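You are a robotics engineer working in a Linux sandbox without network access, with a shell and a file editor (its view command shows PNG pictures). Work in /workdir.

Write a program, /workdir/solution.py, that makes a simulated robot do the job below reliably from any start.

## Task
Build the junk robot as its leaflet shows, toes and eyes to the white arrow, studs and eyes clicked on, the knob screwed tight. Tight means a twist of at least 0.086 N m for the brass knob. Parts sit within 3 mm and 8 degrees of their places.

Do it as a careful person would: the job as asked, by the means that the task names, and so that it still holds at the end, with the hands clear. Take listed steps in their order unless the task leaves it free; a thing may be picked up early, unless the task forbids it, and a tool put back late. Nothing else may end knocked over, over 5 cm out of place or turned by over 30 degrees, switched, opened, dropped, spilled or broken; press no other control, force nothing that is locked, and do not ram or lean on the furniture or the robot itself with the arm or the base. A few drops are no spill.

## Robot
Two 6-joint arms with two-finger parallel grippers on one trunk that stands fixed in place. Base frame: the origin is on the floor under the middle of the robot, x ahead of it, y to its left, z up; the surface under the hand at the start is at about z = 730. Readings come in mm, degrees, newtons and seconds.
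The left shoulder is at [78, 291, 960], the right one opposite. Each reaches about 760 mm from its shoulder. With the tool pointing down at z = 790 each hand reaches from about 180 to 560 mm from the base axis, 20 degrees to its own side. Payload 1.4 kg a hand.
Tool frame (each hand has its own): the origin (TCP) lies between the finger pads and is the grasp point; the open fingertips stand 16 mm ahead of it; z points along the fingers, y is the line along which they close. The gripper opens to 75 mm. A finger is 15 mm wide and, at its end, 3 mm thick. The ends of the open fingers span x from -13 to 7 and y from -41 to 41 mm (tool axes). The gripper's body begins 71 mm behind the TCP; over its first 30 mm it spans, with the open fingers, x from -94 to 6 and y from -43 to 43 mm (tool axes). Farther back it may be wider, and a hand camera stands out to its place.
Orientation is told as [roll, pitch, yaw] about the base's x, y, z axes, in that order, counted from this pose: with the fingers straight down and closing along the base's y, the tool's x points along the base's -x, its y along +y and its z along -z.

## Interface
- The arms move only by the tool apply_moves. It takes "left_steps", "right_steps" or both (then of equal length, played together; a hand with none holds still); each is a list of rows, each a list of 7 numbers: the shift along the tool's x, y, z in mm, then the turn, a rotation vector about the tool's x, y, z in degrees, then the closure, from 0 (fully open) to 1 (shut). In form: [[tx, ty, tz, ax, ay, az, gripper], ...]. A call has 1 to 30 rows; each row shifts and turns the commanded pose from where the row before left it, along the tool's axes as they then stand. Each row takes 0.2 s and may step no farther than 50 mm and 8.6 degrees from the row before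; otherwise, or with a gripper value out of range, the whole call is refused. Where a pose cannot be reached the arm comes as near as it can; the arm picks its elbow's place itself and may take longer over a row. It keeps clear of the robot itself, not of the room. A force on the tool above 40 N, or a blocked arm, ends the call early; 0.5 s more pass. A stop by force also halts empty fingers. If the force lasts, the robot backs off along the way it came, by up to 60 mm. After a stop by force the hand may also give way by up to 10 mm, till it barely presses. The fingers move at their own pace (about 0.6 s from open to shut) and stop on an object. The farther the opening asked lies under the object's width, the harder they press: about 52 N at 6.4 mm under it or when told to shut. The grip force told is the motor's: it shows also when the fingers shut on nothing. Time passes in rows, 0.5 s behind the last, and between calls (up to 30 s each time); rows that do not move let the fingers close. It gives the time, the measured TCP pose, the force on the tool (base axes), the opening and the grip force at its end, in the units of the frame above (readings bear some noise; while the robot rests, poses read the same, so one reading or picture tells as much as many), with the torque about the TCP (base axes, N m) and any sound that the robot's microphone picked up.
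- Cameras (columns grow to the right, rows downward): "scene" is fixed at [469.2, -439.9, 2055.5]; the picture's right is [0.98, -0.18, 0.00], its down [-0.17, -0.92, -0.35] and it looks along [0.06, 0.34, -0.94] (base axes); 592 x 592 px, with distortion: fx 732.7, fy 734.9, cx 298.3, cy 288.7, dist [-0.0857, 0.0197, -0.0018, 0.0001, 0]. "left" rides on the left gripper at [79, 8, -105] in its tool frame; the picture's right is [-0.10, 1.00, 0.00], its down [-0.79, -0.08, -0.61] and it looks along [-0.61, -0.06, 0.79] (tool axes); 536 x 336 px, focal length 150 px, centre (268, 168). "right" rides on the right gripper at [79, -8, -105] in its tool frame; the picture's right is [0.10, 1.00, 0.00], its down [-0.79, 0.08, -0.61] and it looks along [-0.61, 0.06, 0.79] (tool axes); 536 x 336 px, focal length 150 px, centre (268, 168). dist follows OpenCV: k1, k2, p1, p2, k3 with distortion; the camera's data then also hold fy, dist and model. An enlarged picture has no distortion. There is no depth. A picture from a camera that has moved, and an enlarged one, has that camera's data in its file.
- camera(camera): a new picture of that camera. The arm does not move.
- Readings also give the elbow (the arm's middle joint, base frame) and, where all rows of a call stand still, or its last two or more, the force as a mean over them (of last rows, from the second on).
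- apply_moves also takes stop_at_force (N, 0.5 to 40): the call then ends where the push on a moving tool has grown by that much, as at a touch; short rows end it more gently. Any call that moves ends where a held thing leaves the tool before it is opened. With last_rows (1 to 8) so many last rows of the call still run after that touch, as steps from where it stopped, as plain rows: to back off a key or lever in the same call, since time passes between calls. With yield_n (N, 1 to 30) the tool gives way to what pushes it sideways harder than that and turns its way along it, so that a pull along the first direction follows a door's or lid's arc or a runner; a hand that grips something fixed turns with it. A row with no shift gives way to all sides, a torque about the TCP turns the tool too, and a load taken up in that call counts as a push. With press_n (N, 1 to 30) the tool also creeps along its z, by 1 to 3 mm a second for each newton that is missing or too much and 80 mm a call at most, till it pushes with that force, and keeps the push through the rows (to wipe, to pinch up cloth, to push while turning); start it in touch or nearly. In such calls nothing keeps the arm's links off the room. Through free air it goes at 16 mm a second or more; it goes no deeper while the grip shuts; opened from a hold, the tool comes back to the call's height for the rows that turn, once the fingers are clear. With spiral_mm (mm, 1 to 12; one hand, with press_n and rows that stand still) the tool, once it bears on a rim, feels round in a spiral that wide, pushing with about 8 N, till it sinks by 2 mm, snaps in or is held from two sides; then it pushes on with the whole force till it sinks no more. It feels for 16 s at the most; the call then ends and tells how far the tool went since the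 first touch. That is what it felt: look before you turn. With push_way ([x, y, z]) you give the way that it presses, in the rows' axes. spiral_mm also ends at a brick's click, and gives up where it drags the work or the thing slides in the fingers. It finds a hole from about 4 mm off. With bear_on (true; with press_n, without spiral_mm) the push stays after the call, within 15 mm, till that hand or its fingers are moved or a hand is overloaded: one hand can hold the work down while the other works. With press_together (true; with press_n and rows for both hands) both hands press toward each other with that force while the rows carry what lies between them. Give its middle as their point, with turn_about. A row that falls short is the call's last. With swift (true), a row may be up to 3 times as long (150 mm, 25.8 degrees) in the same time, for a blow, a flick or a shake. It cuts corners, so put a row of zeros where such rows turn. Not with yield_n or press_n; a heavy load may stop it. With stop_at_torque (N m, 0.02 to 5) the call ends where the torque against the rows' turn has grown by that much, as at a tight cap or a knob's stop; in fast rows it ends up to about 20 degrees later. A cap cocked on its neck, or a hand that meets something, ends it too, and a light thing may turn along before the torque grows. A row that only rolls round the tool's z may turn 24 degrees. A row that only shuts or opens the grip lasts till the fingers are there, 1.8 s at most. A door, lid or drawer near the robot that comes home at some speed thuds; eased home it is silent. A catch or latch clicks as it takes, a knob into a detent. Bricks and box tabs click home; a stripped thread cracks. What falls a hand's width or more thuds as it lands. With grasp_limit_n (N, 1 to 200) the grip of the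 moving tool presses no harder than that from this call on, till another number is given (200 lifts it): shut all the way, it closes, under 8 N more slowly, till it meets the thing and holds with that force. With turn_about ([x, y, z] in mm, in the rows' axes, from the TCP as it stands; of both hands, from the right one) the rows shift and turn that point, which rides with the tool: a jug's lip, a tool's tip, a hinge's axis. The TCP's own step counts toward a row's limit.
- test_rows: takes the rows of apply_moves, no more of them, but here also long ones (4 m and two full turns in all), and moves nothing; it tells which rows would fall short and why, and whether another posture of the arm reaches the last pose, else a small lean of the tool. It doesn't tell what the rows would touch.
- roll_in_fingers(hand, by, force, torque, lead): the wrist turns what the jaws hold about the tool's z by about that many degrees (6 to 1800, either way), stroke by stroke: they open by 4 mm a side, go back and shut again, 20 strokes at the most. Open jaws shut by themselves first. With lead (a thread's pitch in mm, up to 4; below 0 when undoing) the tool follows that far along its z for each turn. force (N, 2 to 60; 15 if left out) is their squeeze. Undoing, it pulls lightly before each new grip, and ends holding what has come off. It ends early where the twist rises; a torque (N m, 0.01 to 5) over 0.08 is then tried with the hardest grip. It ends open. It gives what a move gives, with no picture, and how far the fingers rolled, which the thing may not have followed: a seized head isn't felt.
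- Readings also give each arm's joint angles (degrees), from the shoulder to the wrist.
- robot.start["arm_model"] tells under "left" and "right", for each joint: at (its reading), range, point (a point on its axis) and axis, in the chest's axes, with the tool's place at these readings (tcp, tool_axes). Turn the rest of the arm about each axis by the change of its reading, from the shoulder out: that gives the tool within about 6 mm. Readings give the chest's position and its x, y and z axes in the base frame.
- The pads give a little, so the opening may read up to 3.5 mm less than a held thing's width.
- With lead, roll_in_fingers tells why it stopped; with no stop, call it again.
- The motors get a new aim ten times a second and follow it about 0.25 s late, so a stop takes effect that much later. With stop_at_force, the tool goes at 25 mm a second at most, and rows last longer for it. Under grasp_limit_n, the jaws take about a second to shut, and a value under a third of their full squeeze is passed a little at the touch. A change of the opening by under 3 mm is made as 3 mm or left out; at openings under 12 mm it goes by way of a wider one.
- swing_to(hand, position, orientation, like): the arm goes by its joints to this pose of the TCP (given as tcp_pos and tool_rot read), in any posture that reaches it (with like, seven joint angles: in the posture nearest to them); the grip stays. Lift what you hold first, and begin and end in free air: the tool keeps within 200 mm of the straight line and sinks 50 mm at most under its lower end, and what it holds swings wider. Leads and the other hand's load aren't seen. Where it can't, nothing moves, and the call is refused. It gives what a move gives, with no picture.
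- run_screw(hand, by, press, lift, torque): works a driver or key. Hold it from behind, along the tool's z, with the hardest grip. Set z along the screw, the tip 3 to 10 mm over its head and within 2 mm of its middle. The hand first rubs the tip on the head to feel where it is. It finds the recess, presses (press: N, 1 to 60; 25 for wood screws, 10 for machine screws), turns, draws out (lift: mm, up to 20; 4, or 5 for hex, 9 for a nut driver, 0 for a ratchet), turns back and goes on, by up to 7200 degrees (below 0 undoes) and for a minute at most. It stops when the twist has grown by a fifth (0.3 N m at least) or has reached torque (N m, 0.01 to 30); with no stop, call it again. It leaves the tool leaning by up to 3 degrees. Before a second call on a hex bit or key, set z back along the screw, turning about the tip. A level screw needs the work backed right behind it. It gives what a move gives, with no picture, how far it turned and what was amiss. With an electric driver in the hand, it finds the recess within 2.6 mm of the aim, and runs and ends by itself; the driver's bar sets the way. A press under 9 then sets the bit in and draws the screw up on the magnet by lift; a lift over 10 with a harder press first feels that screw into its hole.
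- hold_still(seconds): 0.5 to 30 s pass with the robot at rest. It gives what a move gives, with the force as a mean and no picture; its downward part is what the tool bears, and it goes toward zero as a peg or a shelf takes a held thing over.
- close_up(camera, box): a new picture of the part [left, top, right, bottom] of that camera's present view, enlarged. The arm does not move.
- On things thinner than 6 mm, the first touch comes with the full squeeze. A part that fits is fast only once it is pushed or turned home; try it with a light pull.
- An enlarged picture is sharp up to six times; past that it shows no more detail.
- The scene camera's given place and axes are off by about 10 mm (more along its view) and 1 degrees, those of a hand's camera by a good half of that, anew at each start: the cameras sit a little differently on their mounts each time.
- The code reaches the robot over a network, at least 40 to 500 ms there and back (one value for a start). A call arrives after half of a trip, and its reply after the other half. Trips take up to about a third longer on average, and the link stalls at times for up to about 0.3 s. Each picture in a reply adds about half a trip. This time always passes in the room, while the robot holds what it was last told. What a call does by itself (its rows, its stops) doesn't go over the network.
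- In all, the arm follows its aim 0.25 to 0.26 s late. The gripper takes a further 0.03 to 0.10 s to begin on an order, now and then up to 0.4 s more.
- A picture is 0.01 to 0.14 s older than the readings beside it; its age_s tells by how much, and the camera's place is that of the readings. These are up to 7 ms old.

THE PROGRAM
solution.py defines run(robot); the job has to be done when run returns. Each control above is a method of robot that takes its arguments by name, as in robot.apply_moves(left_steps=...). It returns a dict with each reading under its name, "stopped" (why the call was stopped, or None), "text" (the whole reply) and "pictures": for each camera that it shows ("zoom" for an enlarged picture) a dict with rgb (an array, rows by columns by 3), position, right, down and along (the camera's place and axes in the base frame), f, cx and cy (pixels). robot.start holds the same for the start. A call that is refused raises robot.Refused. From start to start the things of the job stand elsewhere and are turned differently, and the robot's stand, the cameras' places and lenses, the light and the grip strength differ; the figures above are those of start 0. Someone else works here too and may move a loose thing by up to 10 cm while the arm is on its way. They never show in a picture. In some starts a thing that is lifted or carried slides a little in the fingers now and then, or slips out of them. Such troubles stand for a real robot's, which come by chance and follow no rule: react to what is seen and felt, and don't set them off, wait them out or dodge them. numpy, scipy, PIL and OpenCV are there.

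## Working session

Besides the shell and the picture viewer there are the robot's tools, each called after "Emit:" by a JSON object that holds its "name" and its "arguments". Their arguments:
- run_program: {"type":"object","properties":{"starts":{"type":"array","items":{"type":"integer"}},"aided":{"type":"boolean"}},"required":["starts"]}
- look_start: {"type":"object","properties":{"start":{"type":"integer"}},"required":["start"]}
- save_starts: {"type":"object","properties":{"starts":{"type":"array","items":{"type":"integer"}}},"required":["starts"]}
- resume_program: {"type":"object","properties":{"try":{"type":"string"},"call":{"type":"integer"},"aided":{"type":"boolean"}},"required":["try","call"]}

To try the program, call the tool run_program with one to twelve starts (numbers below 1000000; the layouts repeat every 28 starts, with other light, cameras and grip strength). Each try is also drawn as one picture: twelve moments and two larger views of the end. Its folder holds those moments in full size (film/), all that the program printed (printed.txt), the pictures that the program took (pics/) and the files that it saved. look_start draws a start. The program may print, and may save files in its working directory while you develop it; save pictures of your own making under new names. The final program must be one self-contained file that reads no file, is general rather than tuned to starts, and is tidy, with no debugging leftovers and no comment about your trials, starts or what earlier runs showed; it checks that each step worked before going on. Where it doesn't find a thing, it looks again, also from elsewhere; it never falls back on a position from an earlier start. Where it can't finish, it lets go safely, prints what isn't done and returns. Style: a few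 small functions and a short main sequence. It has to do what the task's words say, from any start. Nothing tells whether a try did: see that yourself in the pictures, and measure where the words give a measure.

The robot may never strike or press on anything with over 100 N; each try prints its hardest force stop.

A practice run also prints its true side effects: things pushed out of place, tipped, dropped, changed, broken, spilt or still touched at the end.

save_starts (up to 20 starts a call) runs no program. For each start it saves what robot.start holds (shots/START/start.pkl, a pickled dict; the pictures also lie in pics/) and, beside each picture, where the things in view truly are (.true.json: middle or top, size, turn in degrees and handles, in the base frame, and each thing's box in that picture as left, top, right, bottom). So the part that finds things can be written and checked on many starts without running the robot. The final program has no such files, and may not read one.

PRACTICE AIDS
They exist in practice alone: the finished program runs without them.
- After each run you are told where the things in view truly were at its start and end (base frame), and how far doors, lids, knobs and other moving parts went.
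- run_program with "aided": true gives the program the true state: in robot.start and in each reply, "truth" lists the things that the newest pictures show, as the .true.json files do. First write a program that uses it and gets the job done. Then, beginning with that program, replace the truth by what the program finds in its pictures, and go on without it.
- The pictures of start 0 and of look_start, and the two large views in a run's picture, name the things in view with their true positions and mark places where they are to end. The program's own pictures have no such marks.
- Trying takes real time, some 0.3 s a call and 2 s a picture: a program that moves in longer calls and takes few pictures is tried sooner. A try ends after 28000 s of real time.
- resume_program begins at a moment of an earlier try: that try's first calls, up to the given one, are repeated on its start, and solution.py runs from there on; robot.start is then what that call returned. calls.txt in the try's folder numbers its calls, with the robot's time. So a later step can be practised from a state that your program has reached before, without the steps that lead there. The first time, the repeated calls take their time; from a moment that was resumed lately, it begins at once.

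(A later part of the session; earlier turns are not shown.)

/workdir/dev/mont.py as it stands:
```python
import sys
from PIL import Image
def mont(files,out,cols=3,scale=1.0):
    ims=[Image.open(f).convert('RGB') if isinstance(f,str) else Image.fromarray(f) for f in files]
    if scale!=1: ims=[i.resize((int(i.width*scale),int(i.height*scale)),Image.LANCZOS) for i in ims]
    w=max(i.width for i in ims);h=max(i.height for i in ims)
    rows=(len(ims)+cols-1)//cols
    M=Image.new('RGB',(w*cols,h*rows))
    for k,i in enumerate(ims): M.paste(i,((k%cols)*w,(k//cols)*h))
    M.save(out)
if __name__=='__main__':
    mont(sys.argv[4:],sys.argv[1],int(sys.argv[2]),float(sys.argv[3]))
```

```bash
cd /workdir/dev; awk '/==== seat 14/{p=1} p' ../runs/042_start228/log.txt | grep -vE "marks|tried|sees|  trim" | head -130 | cut -c1-150; R=../runs/042_start230/ov; python3 mont.py /tmp/m.png 2 1 $R/1220_work.jpg $R/1223_work.jpg $R/1226_work.jpg $R/1229_work.jpg $R/1232_work.jpg $R/1235_work.jpg $R/1238_work.jpg $R/1241_work.jpg
```

```text
#1074 ==== seat 14 eye
#1076   plan 3.52
#1076 take eye right lean 82.5 [ 544.92 -107.23  739.65]
#1088   gap 17.8 19 [-2.9 -1.   0.7]
#1090   hold 0.44 [-1.51  2.36  2.22 -0.19  1.51  0.68]
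#1094   hold 0.4 [-2.22  0.24  2.93  0.55  3.24  0.08]
#1095   laid [ 1.45 -0.81  0.12 -0.03  0.09 -0.18] [-0.8 -0.2 -0.4]
#1110 gone eye [444.51 -32.67 751.38]
#1122 found eye 0.49 [438.22 -31.42 748.15] 0.0 False
#1129 examined eye 0.6 [436.9  -34.76 747.97] [-1.32 -3.34 -0.18]
#1129   plan 1.42
#1129 take eye right lean 30.0 [436.9  -34.76 747.45]
#1139   gap 17.8 19 [ 0.5  0.5 -0.9]
#1141   hold 0.5 [-1.99  0.14  2.79 -0.1  -0.54 -0.41]
#1141   mounting 0.91 0
#1147   hold 0.51 [ 0.64  0.03 -0.93 -0.2   0.42  0.12]
#1151   work 0.42 [ 0.39  3.09 11.13] [-0.88 -1.85 -0.98] [-0.6 -5.3 -0.3]
#1157   work 0.45 [-2.24 -0.77 12.25] [-0.14 -0.29  0.69] [-0.1 -0.3 -0.1]
#1160   work 0.45 [-3.31  0.08 12.27] [-0.14 -0.29  0.67] [1.8 3.4 0.6]
#1163   work 0.45 [-2.68 -0.29 12.04] [-0.14 -0.29  0.79] [ 1.2  3.5 -0.4]
#1166   work 0.35 [ 1.16 -0.76 -2.43] [-0.52 -0.98  1.03] [-0.4 -1.   1. ]
#1169   work 0.31 [ 0.18 -0.24 -2.42] [-0.57 -1.23 -1.87] [-1.1 -0.3  1.2]
#1172   work 0.27 [ 1.43  1.55 -5.23] [-1.37 -3.01 -4.05] [-0.8 -3.3 -0.5]
#1172   lean 4.24
#1175   work 0.31 [ 0.69  1.12 -5.37] [-1.08 -2.37 -3.29] [-0.8  0.3 -0.6]
#1175   lean 3.28
#1178   work 0.36 [ 0.14  0.98 -5.26] [-0.88 -1.96 -3.28] [-0.3  0.  -0.4]
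#1178   lean 0.66
#1192 SOUND heard: snap
#1192   pinch right 0.47 45.4
#1194 == ckpt clock 2401 cpu 259 real 3175
#1194 ==== seat 15 eye
#1196   plan 3.89
#1196 take eye right lean -90.0 [234.46  91.51 739.31]
#1211   gap 17.8 19 [ 0.3  1.1 -0.4]
#1213   hold 0.53 [-1.64  0.27  1.6  -0.08  0.73 -0.06]
#1217   hold 0.61 [ 0.24 -0.02 -0.4   0.13  0.16 -0.14]
#1218   laid [ 1.26  1.02  1.16  0.03 -0.56 -0.07] [0.8 0.5 0.8]
#1240 examined eye 0.49 [458.54 -42.43 750.46] [-0.16  0.18 -1.24]
#1240   plan 2.95
#1240 take eye right lean 82.5 [458.54 -42.43 750.46]
#1249   gap 17.8 19 [ 1.2  0.2 -0.4]
#1251   hold 0.35 [ 0.18 -0.26 -1.96 -0.    6.98 -0.53]
#1251   mounting 3.17 0
#1255   hold 0.51 [ 1.85  1.88  3.9  -0.11 -1.41 -0.28]
#1259   work 0.38 [-0.37 -2.68 14.51] [0.33 0.74 7.06] [ 0.  -0.4 -0.6]
#1263   hold 0.32 [ 1.54 -2.09 -1.6   0.57  0.08 -5.61]
#1263   work 0.43 [-2.42  5.89  9.74] [-0.46 -1.03 -0.3 ] [-0.3 -0.1  0. ]
#1268   work 0.47 [-2.66 -0.67  9.73] [-0.48 -1.08 -0.43] [-0.2 -0.4 -0.2]
#1272   hold 0.56 [0.86 0.68 0.4  0.05 1.1  0.52]
#1272   work 0.48 [-2.3  -2.63  8.68] [0.34 0.76 0.76] [-0.8 -1.   0.1]
#1277   hold 0.5 [ 0.36  0.87  0.1   0.07  0.33 -0.68]
#1277   work 0.56 [-1.98 -1.39  8.1 ] [0.31 0.71 0.09] [0.7 0.3 0. ]
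#1280   work 0.58 [-1.8  -1.27  7.71] [ 0.36  0.8  -0.47] [-0.2  0.2  0.4]
#1285   hold 0.57 [ 0.42  1.11  0.03  0.11  0.22 -1.14]
#1285   work 0.59 [-1.97 -1.43  8.01] [0.28 0.63 0.06] [-0.2 -0.1 -0.6]
#1290   hold 0.0 [-0. -0. -0.  0. -0.  0.]
#1290 !! Trying again: the eye has slipped
#1300   hold 0.17 [-3.46 -4.86 -0.35  0.48 -3.48 -5.13]
#1301   laid [ 1.27  0.8  -0.25  0.14  0.   -0.13] [0.4 0.  0.1]
#1322 examined eye 0.49 [315.85  71.47 752.92] [ 4.23 -4.74  0.88]
#1322   plan 3.59
#1322 take eye right lean 75.0 [315.85  71.47 752.92]
#1336   gap 17.8 19 [-0.6  0.1 -0.3]
#1338   hold 0.4 [-0.36  0.85  1.95  0.08 -0.01 -0.04]
#1338   mounting 2.88 0
#1345   hold 0.33 [-1.32  0.22  1.81 -0.61  0.08  0.36]
#1349   work 0.44 [-0.53  1.34 15.01] [-0.21 -0.44  0.42] [-0.3 -1.4  0.1]
#1360   work 0.45 [-2.24 -0.2  12.18] [-0.31 -0.62  0.23] [ 0.8  0.5 -0.2]
#1364   hold 0.0 [ 0. -0. -0.  0.  0.  0.]
#1364 !! Trying again: the eye has slipped
#1374   hold 0.33 [-2.15  0.1   3.83  0.05  0.19 -0.07]
#1375   laid [ 0.88  1.02 -1.95  0.33 -0.17  0.22] [-2.  -1.4 -0.8]
#1396 examined eye 0.54 [406.7  -28.71 753.16] [ 1.49 -6.13  0.68]
#1396   plan 3.26
#1396 take eye left lean 67.5 [406.7  -28.71 753.16]
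#1412   gap 17.5 19 [-0.3  0.9 -0.3]
#1414   hold 0.43 [-3.82 -2.21  6.04 -0.33  5.43  0.11]
#1418   hold 0.46 [ 0.48  0.05 -1.36 -0.01  1.91  0.02]
#1419   laid [-0.55 -1.54  0.7  -0.19 -0.04 -0.15] [-0.7 -0.8 -0.4]
#1440 examined eye 0.57 [464.08 -83.38 747.53] [-4.1   2.79 -2.09]
#1440   plan 1.4
#1440 take eye right lean 37.5 [464.08 -83.38 747.45]
#1449   gap 17.8 19 [ 0.3 -0.1  0.8]
#1451   hold 0.56 [-1.45  0.19  2.38 -0.03 -0.7   0.08]
#1451   mounting 0.76 0
#1456   hold 0.45 [ 0.05  0.    0.05 -0.11  0.48  0.02]
#1460   work 0.46 [-0.77  1.78 14.17] [-0.72 -1.45 -0.55] [-0.6  0.3  0.7]
#1464   work 0.46 [-2.8  -0.14 15.26] [-0.54 -1.09  0.21] [ 0.5 -0.8  0.3]
#1467   work 0.4 [ 0.16  0.02 -3.02] [-0.58 -1.22 -2.15] [ 0.6  1.2 -0.7]
#1470   work 0.43 [ 0.32  0.05 -4.09] [-0.52 -1.11 -2.44] [-1.3 -1.6  0. ]
#1473   work 0.27 [ 3.16  1.71 -7.15] [ -5.05 -11.73 -20.48] [0.9 3.9 0. ]
#1473   lean 0.9
#1475 SOUND heard: thud
#1486   pinch right 0.2 43.2
#1494   seat 0.04 [-0.02  0.06 -2.45] [ 0.1  -1.1   0.45]
#1500   seat 0.04 [ 0.12 -0.01  1.19] [-0.05  0.07 -0.14]
#1505   seat 0.02 [0.12 0.4  4.39] [-0.14  0.59 -0.49]
#1527 found eye 0.49 [364.91 219.46 747.45] 180.0 False
#1533 examined eye 0.55 [365.85 218.06 745.58] [ 0.94 -1.4  -1.87]
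#1533 !! Trying again: the eye does not show on its peg
#1547   plan 5.09
#1547 take eye left lean -150.0 [365.85 218.06 747.45]
#1557   gap 17.8 19 [ 0.6 -0.9 -0.8]
#1559   hold 0.37 [ 0.96  0.08 -1.73  0.62  1.33 -0.24]
#1564   hold 0.43 [-0.93 -0.2   1.4  -0.58  0.4   0.39]
#1565   laid [-0.29 -1.3   0.76 -0.34 -0.13  0.14] [ 0.  -0.7  0. ]
#1578 gone eye [370.34 317.16 752.05]
#1581 found eye 0.57 [369.64 307.35 747.45] 180.0 False
#1586 examined eye 0.56 [370.08 308.31 745.68] [ 0.44  0.96 -1.77]
#1586   plan 4.83
#1586 take eye left lean -150.0 [370.08 308.31 747.45]
#1597   gap 17.8 19 [ 0.2 -0.6 -0.4]
#1599   hold 0.38 [-0.86 -0.42  1.38 -0.13  1.03 -0.15]
#1604   hold 0.48 [ 0.18  0.09  0.72  0.24  3.91 -0.15]
#1605   laid [-0.9   2.06 -3.54  0.81  0.11  0.04] [-0.4 -0.8 -0.4]
#1626 examined eye 0.5 [331.74  67.43 752.56] [-3.95 -5.43  0.44]
#1626   plan 4.96
#1626 take eye left lean -97.5 [331.74  67.43 752.56]
#1638   gap 18.0 19 [-0.6  1.1 -0.5]
#1640   hold 0.62 [-0.51 -0.11  1.16 -0.05  0.79 -0.32]
#1645   hold 0.6 [-0.02 -0.01  0.04 -0.02  0.05  0.17]
#1646   laid [ 0.28 -0.49  0.   -0.26 -0.34  0.11] [-0.7  0.3  0.4]
#1668 examined eye 0.59 [362.71  87.05 751.57] [-1.43 -1.68 -0.01]
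#1668   plan 3.26
#1668 take eye left lean -60.0 [362.71  87.05 751.57]
#1678   gap 17.8 19 [-0.7 -0.4  0.4]
#1680   hold 0.6 [ 0.07 -0.15 -0.11 -0.04  0.15 -0.  ]
#1685   hold 0.52 [ 0.08  0.01 -0.17  0.08 -0.08 -0.02]
#1686   laid [ 1.5   1.38  2.94  0.05 -0.32  0.18] [-0.4  0.9  2.9]
```

View /tmp/m.png

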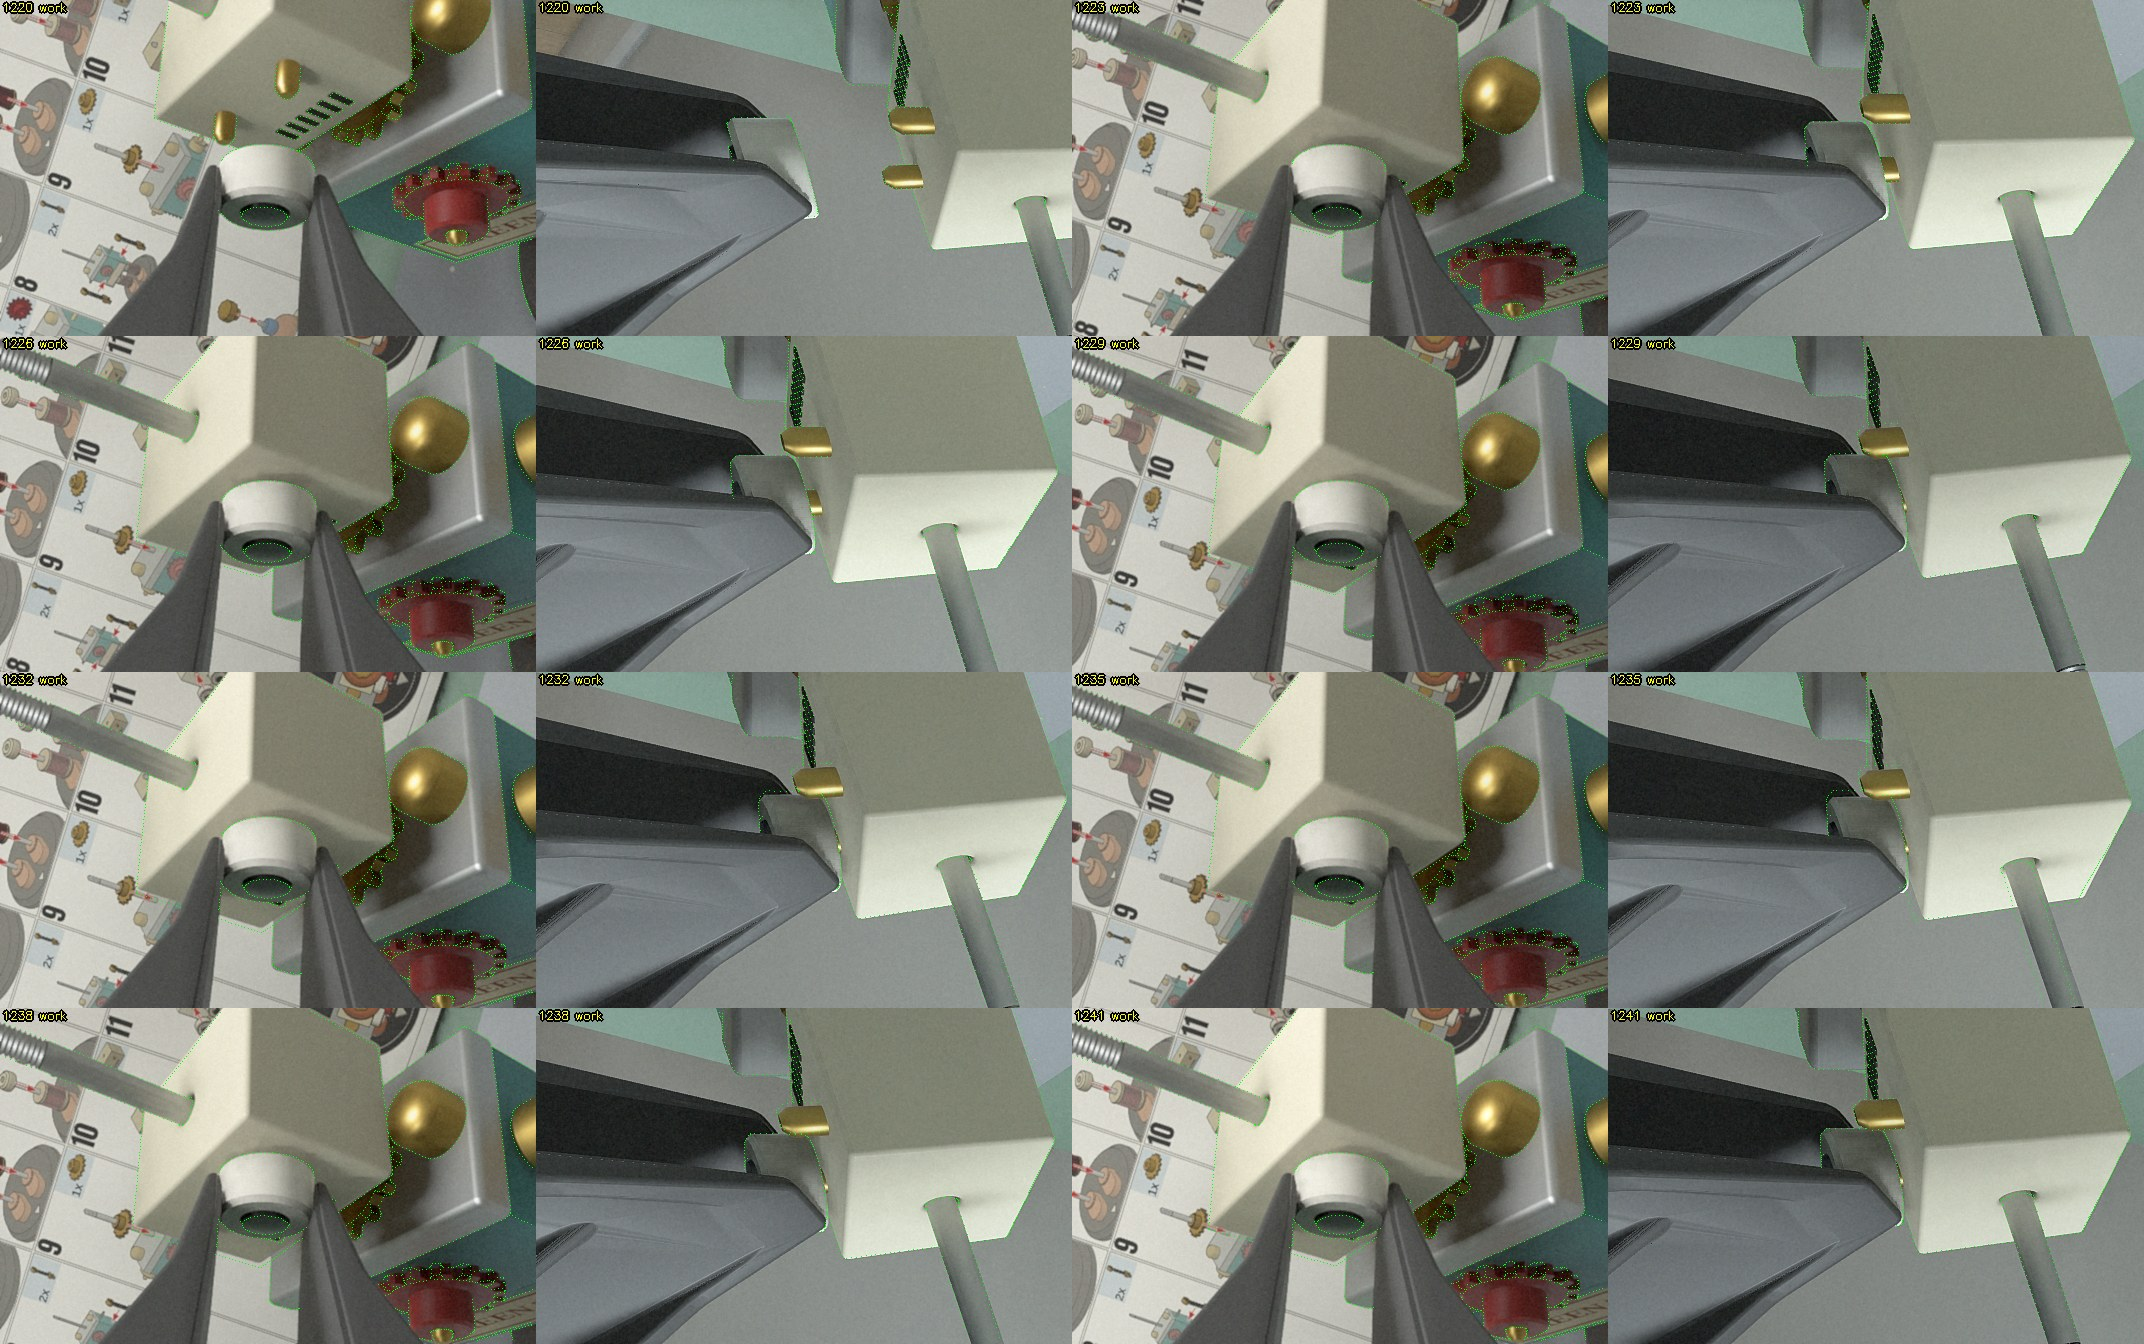

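```bash
cd /workdir/dev; cat src/9c_seat.py
```

```text
# ---------------------------------------------------------------- putting parts on

def look_at_work(cell, arm, seat):
    """Measure, with both hands' cameras, how the held part stands to its peg. Returns whether both pictures bear that out."""
    def attempt(variant):
        lost, slip = variant
        for view in views * lost:
            fit([view], bodies[1:], {view.camera: spread(3.5, 0.3)}, cell.screens(), (70, 24, 8, 4))
        if slip:
            part.T = slipped(arm, *slip)
            fit(views, [part], {part: slipping(arm, 1.3)}, cell.screens(), (24, 10, 5))
        fit(views, bodies, free, cell.screens(), (10, 5, 3, 3))
        matches = [agreement(view, body, cell.screens()) for view in views for body in bodies[:2]]
        return 0.6 * min(matches) + 0.4 * np.mean(matches) - 0.02 * bool(slip) - 0.05 * lost

    part, watcher = arm.held, cell.other(arm)
    views = [a.camera.view(part.T[:3, 3], 55 if part.shape is TIN else 34) for a in (arm, watcher)]
    bodies = [part, seat.host] + cell.built(seat.host)
    if fit(views[:1], [part], {part: slipping(arm, 0.4)}, cell.screens(), (12, 5, 3))[0] < 0.3:
        check_hold(cell, arm)
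    swivel = {cell.head: flat(0.01, 8)} if seat.host is cell.head else {}
    fit(views, bodies, {arm.camera: spread(0.8, 0.25)} | swivel, cell.screens(), (35, 12, 6) if swivel else (20, 6))
    free = {part: spread(0.5, 0.4 if part.shape is TIN else 1), arm.camera: spread(0.5, 0.1),
            watcher.camera: spread(0.8, 0.1), cell.head if swivel else cell.stand: flat(0.01, 0.7)}
    score = keep_best(list(free), attempt, [(lost, slip) for slip in SLIPS for lost in (0, 1)], 0.44)
    arm.believe_camera()
    log("  work", score, seat.from_tip(part), np.cross(seat.at()[:3, 2], part.T[:3, 2]) / DEG, arm.force)
    snap("work", cell, views, bodies)
    return score > 0.33


def squared(part, seat, out):
    """The pose on the seat's axis that is nearest to how the part is turned now."""
    T = seat.at(out)
    return T @ pose(rot(Z * heading((inv(T) @ part.T)[:, 0]))) if part.shape.swing else T


def bring(cell, grip, seat):
    """Carry the held part to just off the tip of its peg. Returns how far out it is to be let go."""
    arm, part = grip.arm, grip.arm.held
    _, turn, release = mountings(cell, grip, part, seat)
    if turn is None:
        _, turn, release = mountings(cell, grip, part, seat, 2.5)
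    log("  mounting", _, release)
    if turn is None:
        raise Trouble(f"the {part.shape.name} cannot be seated as it is held")
    postures = [arm.solve(seat.at(out) @ turn @ grip.local) for out in (seat.peg + 12, release)]
    if turn[2, 2] < 0:
        part.T = part.shape.flipped(part.T, Y)
    tip = seat.at(seat.peg)[:3, 3]
    with suppress(Blocked):
        watch(cell, arm, postures, tip)
    travel(cell, arm, postures[0])
    watch(cell, arm, postures, tip)
    check_hold(cell, arm)
    for a in (cell.other(arm), arm):
        locate_hand(cell, a, tip)
    return release


def line_up(cell, arm, seat):
    """Trim the wrist until a stroke of one joint takes the held part onto the peg. Returns that stroke for a mm."""
    part = arm.held
    holes = [-19 * X, 19 * X] if part.shape is TIN else [0 * X]
    for n in range(7):
        seen = look_at_work(cell, arm, seat)
        at, before, axis = seat.from_tip(part), arm.q, seat.at()[:3, 2]
        stroke, way = arm.stroke(arm.q, arm.hold[:3, 3], -axis)
        if n < 3 and (norm(at[:2]) > 9 or at[2] > 20 or angle(axis, part.T[:3, 2]) > 2.5 * DEG):
            arm.go(shift(-13 * way) @ squared(part, seat, seat.peg) @ inv(arm.hold), 8)
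            continue
        goal = arm.solve(squared(part, seat, seat.peg - 0.5) @ inv(arm.hold)) - stroke * max(at[2], 6)
        arm.trim(arm.tool(goal), apply(arm.hold, holes), way, 0.35 + 0.2 * (n > 0), 4)
        if arm.q is before or n > 2 and not seen:
            break
    if not seen:
        raise Trouble(f"the {seat.kind.name} and its peg do not show as expected")
    return stroke


def on_peg(seat, at):
    return -at[2] > {KNOB: 2, STUD: 2.5, EYEBALL: 4.1}.get(seat.kind, 3.5) and norm(at[:2]) < 3.5 - at[2] / 15


def coax(arm, seat):
    """Push the held part gently onto its peg, wiggling it; an eye toward the rod, so that the head does not turn."""
    way = unit(seat.at(2)[:3, 3] - apply(seat.host.T, Z * seat.local[2, 3])) if seat.level else Z
    arm.push(-way * (2.8 if seat.level else 5), arm.hold[:3, 3], 1.4 if seat.level else 2.5)


def ease_off(cell, arm, seat, stroke, rest):
    """Draw the hand back while the other's camera shows the host pushed off its rest; rocking back would shake the part off."""
    for _ in range(4):
        lean = (apply(cell.other(arm).camera.T, rest) - seat.host.centre) @ seat.at()[:3, 2]
        log("  lean", lean)
        if lean < 1.2 or not on_peg(seat, seat.from_tip(arm.held)):
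            return
        arm.glide([arm.q - stroke * min(lean, 2.5)], 3, False)
        look_at_work(cell, arm, seat)


def thread(cell, arm, seat):
    """Start the held part onto its peg: by strokes of one joint, and by coaxing where it sticks."""
    for _ in range(4):
        stroke, at = line_up(cell, arm, seat), seat.from_tip(arm.held)
        rest = apply(inv(cell.other(arm).camera.T), seat.host.centre)
        for n in range(5):
            if n < 2 or at[2] > 1.5:
                arm.glide([arm.q + stroke * (at[2] + min(seat.peg - 1.5, 8) + n / 2)], 4, False)
            else:
                coax(arm, seat)
            look_at_work(cell, arm, seat)
            before, at = at, seat.from_tip(arm.held)
            if on_peg(seat, at) and seat.kind is EYEBALL:
                ease_off(cell, arm, seat, stroke, rest)
                at, rest = seat.from_tip(arm.held), apply(inv(cell.other(arm).camera.T), seat.host.centre)
            if on_peg(seat, at):
                return
            if norm(at[:2]) > 1.6 + abs(at[2]) / 5 or n > 1 and at[2] > before[2] - 0.4:
                break
        arm.glide([arm.q - stroke * (14 - at[2])], 6, False)
    raise Trouble(f"the {seat.kind.name} does not go onto its peg")


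def askew(seat, part):
    """By how much a part on a seat has to be turned to face the front."""
    return heading((inv(part.T) @ seat.at())[:, 0])


def slide(cell, arm, seat, release):
    """Move the held part along its peg until it is about so far out, coaxing it where it sticks."""
    part, most = arm.held, 20
    wanted = release - seat.peg + (8 if seat.kind is KNOB else 1 if seat.level else 5)
    for beyond in (3, 4, 7, 7, 10):
        at = seat.from_tip(part)
        if at[2] < wanted or not on_peg(seat, at):
            break
        step = min(at[2] - wanted + beyond, most)
        arm.go(squared(part, seat, seat.peg + at[2] - step) @ inv(arm.hold), 6, free=False)
        look_at_work(cell, arm, seat)
        most = 99 if at[2] - seat.from_tip(part)[2] > 0.6 * step else 20
        if most == 20 and seat.from_tip(part)[2] > wanted + 3 and not seat.level:
            coax(arm, seat)
            look_at_work(cell, arm, seat)
    if seat.kind in (SHOE, HEAD):
        if abs(askew(seat, part)) > 3 * DEG:
            arm.circle(part.T[:3, 3], askew(seat, part), 8)
        arm.trim(seat.at() @ inv(arm.hold), apply(arm.hold, [20 * X, -20 * X]), Z, 0.9, 100)


def drive_home(cell, arm, seat, release):
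    """Work the held part down its peg as its kind needs it."""
    with suppress(Trouble):
        if seat.kind not in (STUD, EYEBALL):
            slide(cell, arm, seat, release)
        for force, wiggle in ((24, 0), (33, 2)):
            if seat.kind is STUD and not arm.clicked:
                arm.push(-Z * force, arm.hold[:3, 3], wiggle)


def leave(cell, arm, seat):
    """Let go of the held part on its peg."""
    seat.part = arm.held
    out = np.clip(seat.peg + seat.from_tip(arm.held)[2], 0, seat.peg if seat.level or seat.kind is KNOB else 1.5)
    if seat.kind is EYEBALL:
        arm.grip(0, grasp_limit_n=2)
    let_go(cell, arm, seat.host)
    withdraw(cell, arm)
    seat.part.T = squared(seat.part, seat, out) if seat.kind.plain else seat.at(out)
    seat.fast = seat.kind in (STUD, EYEBALL) and arm.clicked


def press(cell, seat):
    """Click a stud home under the fingertips."""
    def cost(arm, T):
        poses = shift(Z * 22) @ T, T
        gap = min(tip_room(cell, arm, P, 4, stud) for P in poses)
        return arm.strain(np.array(poses)).mean() + (1 + T[2, 2]) + 4 * np.exp(-gap / 3)

    stud = seat.part
    trials = [(arm, fingertips_at(arm, apply(stud.T, 11 * Z), RANDOM.uniform(0, 60), 40)) for arm in cell.arms * 150]
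    arm, T = min(trials, key=lambda t: cost(*t))
    if cost(arm, T) > 4:
        raise Trouble("no hand can press the stud")
    T, arm.clicked = hover(cell, arm, stud, shift(T[:3, 2] * [-3, -3, 0]) @ T, 4), False
    arm.go(shift(-4 * Z) @ T, 5, free=False)
    for force in (24, 31, 36):
        if not arm.clicked:
            arm.push(-Z * force, Z * 16)
    seat.fast, seat.pressed = arm.clicked, True
    log("  pressed", arm.clicked, apply(inv(stud.T), apply(arm.T, Z * 16)))
    snap("press", cell, [arm.camera.view(stud.centre, 40)], [stud])
    arm.go(shift(Z * 22) @ T, 8)


def pinch(cell, seat):
    """Click an eye home by squeezing it and the head between the fingers."""
    head, middle = cell.head, apply(seat.local, -12 * Z)
    grips = [Grip(arm, tool_on(middle, bearing, lean), 49)
             for arm in cell.arms for bearing in (90, 270) for lean in range(-90, 91, 5)]
    costs = [grip.arm.strain(shift(Z * 25) @ head.T @ grip.local) for grip in grips]
    costs = [cost + (crowding(cell, grip, head.T, head) if cost < np.inf else 0) for cost, grip in zip(costs, grips)]
    if min(costs) == np.inf:
        raise Trouble("no hand can pinch the eye")
    grip = grips[np.argmin(costs)]
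    reach_for(cell, grip, head)
    grip.arm.clicked = False
    grip.arm.grip(0, grasp_limit_n=FIRM)
    log("  pinch", grip.arm.side, min(costs), grip.arm.gap)
    seat.fast, seat.pressed = grip.arm.clicked, abs(grip.arm.gap - 45.3) < 0.9
    grip.arm.grip(66)
    withdraw(cell, grip.arm)


def twirl(cell, grip, knob, turn, squeeze, pace):
    """Give the knob one stroke; the squeeze limits the twist, as the pads slip. Returns the twist read at its end."""
    arm, torque = grip.arm, 0
    arm.trim(knob.T @ grip.local, [Z * 12], Z, 2, 2.5)
    arm.grip(0, grasp_limit_n=squeeze)
    with suppress(Trouble):
        torque = arm.circle(knob.T[:3, 3], turn, pace, -1.3 * turn)[arm.side + "_moment"][2]
    arm.grip(grip.width + 16)
    done = heading((inv(knob.T) @ arm.T @ inv(grip.local))[:, 0])
    log("  stroke", squeeze, done / DEG, torque)
    arm.glide([arm.solve(knob.T @ pose(rot(Z * t)) @ grip.local) for t in np.linspace(done, 0, 6)[1:]], 38)
    measure(cell, arm, knob, 1.0)
    return torque


def screw(cell, seat):
    """Run the knob down in a light grip until it sinks no more, then tighten it in short firm strokes."""
    knob, outs, light, firm = seat.part, [np.inf] * 3, [], []
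    grip, turn = turning_grip(cell, knob, -130 * DEG)
    if grip is None:
        raise Trouble("no grip turns the knob")
    reach_for(cell, grip, knob)
    while len(outs) < 6 or outs[-1] < outs[-3] + turn / 20:
        light.append(twirl(cell, grip, knob, turn, 8, 32))
        outs.append(seat.peg + seat.from_tip(knob)[2])
        log("  out", outs[-1])
    for squeeze in range(28, 44, 2):
        if not seat.fast and outs[-1] < 3:
            firm.append(twirl(cell, grip, knob, max(turn, -30 * DEG), squeeze, 10) - min(np.median(light), 0.03))
            locate_hand(cell, grip.arm, cell.tin.centre)
            measure(cell, grip.arm, knob, 1.0)
            seat.fast = len(firm) > 1 and min(firm[-2:]) > TIGHT and np.mean(firm[-2:]) > 1.35 * TIGHT
    withdraw(cell, grip.arm)


def put_on(cell, grip, seat):
    """Take the held part onto its peg and leave it there."""
    arm, release = grip.arm, bring(cell, grip, seat)
    thread(cell, arm, seat)
    drive_home(cell, arm, seat, release)
    at = seat.from_tip(arm.held)
    if seat.kind is not STUD and not arm.clicked and not on_peg(seat, at * [0.6, 0.6, 1] - 1.5 * Z):
        arm.go(shift(seat.at()[:3, 2] * (14 - at[2])) @ arm.T, 6, free=False)
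        raise Trouble(f"the {seat.kind.name} has come off its peg")
    leave(cell, arm, seat)


def misfit(cell, seat):
    """Look at the part on a seat: how far out along the peg it is, and by how much it is turned."""
    def attempt(start):
        body.T = seat.at(start[0]) @ pose(rot(Z * start[1] * DEG))
        free = {body: spread_in(body.T, [0.3, 0.3, 1.5], [1, 1, 6])} | {view.camera: spread(0.2, 0.03) for view in views}
        score = fit(views, [body] + built, free, reaches=(18, 6, 3))[0]
        return score * np.sqrt(colour_match(views, body, built)) - abs(start[1]) / 3000

    part, body, built = seat.part, Body(seat.kind, None), cell.built(seat.part)
    most = {SHOE: 180, HEAD: 180, LIMB: 100}.get(seat.kind, 0)
    spins = [0] + [sense * spin for spin in range(15, most, 20) for sense in (-1, 1)]
    for outs in [[0]] + [np.arange(0, seat.peg + 2, 4)] * 2:
        middle, views = apply(seat.at(np.mean(outs)), part.shape.centre), []
        for _ in range(2):
            views.append(look_at(cell, middle, part.shape.radius + 18 + max(outs) / 2, part, views))
        for view in views:
            keep_best([view.camera], lambda doubt: fit([view], built, {view.camera: doubt * spread(0.6, 0.15)}, [part],
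                                                       (10 * doubt, 6, 3)).sum() - doubt / 50, (1, 3))
        starts = [(out, spin) for out in outs for spin in spins[:5]] + [(0, spin) for spin in spins[5:]]
        score = keep_best([body] + [view.camera for view in views], attempt, starts, 0.55)
        off = inv(seat.at()) @ body.T
        log("  seat", score, off[:3, 3], rotvec(off[:3, :3]) / DEG)
        snap("seat", cell, views, [body] + built)
        if score > 0.33:
            out, turn = off[2, 3], heading(off[:, 0])
            part.T = seat.at(out * (seat.level or out > HOME)) @ pose(rot(Z * turn * (part is not cell.tin)))
            return out, 0 if part.shape.plain else turn
    search_for(cell, seat)
    raise Trouble(f"the {seat.kind.name} does not show on its peg")


def search_for(cell, seat):
    """Free a seat if its part is found to lie elsewhere."""
    part, local, known = seat.part, seat.part.local, len(cell.loose(seat.kind))
    part.carrier = part.local = None
    try:
        look_round(cell, [seat.kind])
    finally:
        if part.T is not None and part.sure and len(cell.loose(seat.kind)) > known:
            seat.part, seat.pressed = None, False
        else:
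            part.carrier, part.local = seat.host, local


def adjust(cell, seat):
    """Take hold of a part on its peg again and move it home."""
    part, turn = seat.part, askew(seat, seat.part) * (seat.kind in (SHOE, HEAD))
    grip = turning_grip(cell, part, turn)[0] if abs(turn) > 8 * DEG else None
    grip = grip or min(free_grips(cell, part, 6), key=lambda g: g[0], default=(0, None))[1]
    seat.play = min(seat.play + DEG, 6.5 * DEG)
    if grip:
        pick(cell, grip, part)
        drive_home(cell, grip.arm, seat, 0)
        leave(cell, grip.arm, seat)


def fetch(cell, seat):
    """Get a part for a seat into a hand, so held that it can be put on."""
    for _ in range(8):
        if cell.changed:
            look_round(cell, [seat.kind])
        part, grip, place = next_move(cell, seat)
        if grip is None and part.regrips > 1 and awkwardness(cell, part, part.T) + seat.kind.tilt(part.T) < 0.7:
            raise Trouble(f"no hand can seat the {seat.kind.name}")
        if grip is None:
            bring_near(cell, part)
            continue
        lift(cell, grip, part)
        if place is None:
            return grip
        lay_down(cell, grip.arm, place)
    raise Trouble(f"no way to take the {seat.kind.name}")


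def prepare(cell, seat):
    """Arrange the work for a seat. The stand is turned for the eyes early, as the head covers the lid that turns it."""
    if seat.kind is TIN:
        cell.site = cell.stand.T[:3, 3]
        gather(cell)
    elif seat.kind in (STUD, COG, LIMB):
        turn_stand(cell, best_turn(cell, seat))
    elif seat.kind is COLLAR:
        turn_stand(cell, best_turn(cell, Seat(EYEBALL, cell.tin, (0, -18, 105), 7, FRONT)))


def mount(cell, seat):
    """Bring a part onto a seat and see to it that it is home."""
    finish = {STUD: press, EYEBALL: pinch, KNOB: screw}.get(seat.kind, adjust)
    if cell.changed:
        look_round(cell, [seat.kind])
    if not seat.part:
        prepare(cell, seat)
        put_on(cell, fetch(cell, seat), seat)
        if finish is not adjust and not seat.fast:
            finish(cell, seat)
    for _ in range(4):
        if seat.fast:
            seat.part.T = squared(seat.part, seat, 0)
            return
        out, turn = misfit(cell, seat)
        if out < HOME and abs(turn) < seat.play if finish is adjust else seat.pressed and out < 0.7:
            return
        finish(cell, seat)
        if seat.kind is HEAD:
            cell.seats[-1].fast = False
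    raise Trouble(f"the {seat.kind.name} is not home")


def set_down(cell, arm):
    """Lay the held part on the board: as it should lie or, failing that, as it is held."""
    holds = [(0, Grip(arm, inv(arm.hold), arm.gap))]
    for rests in (None, [DOWN @ arm.hold[:3, :3]]):
        grip, place = way_aside(cell, arm.held, holds, rests)
        if grip:
            return lay_down(cell, arm, place)
    raise Trouble(f"no free place for the {arm.held.shape.name}")


def free_hands(cell):
    """Let go safely of whatever the hands still hold."""
    for arm in cell.arms:
        if arm.opening == 0:
            arm.grip(0)
            if arm.held not in (None, cell.stand) and arm.gap < 2:
                arm.held.carrier = arm.held.local = arm.held = None
            if arm.held is cell.stand:
                let_go(cell, arm)
            elif arm.held:
                set_down(cell, arm)
            else:
                arm.grip(arm.gap + 14)
```

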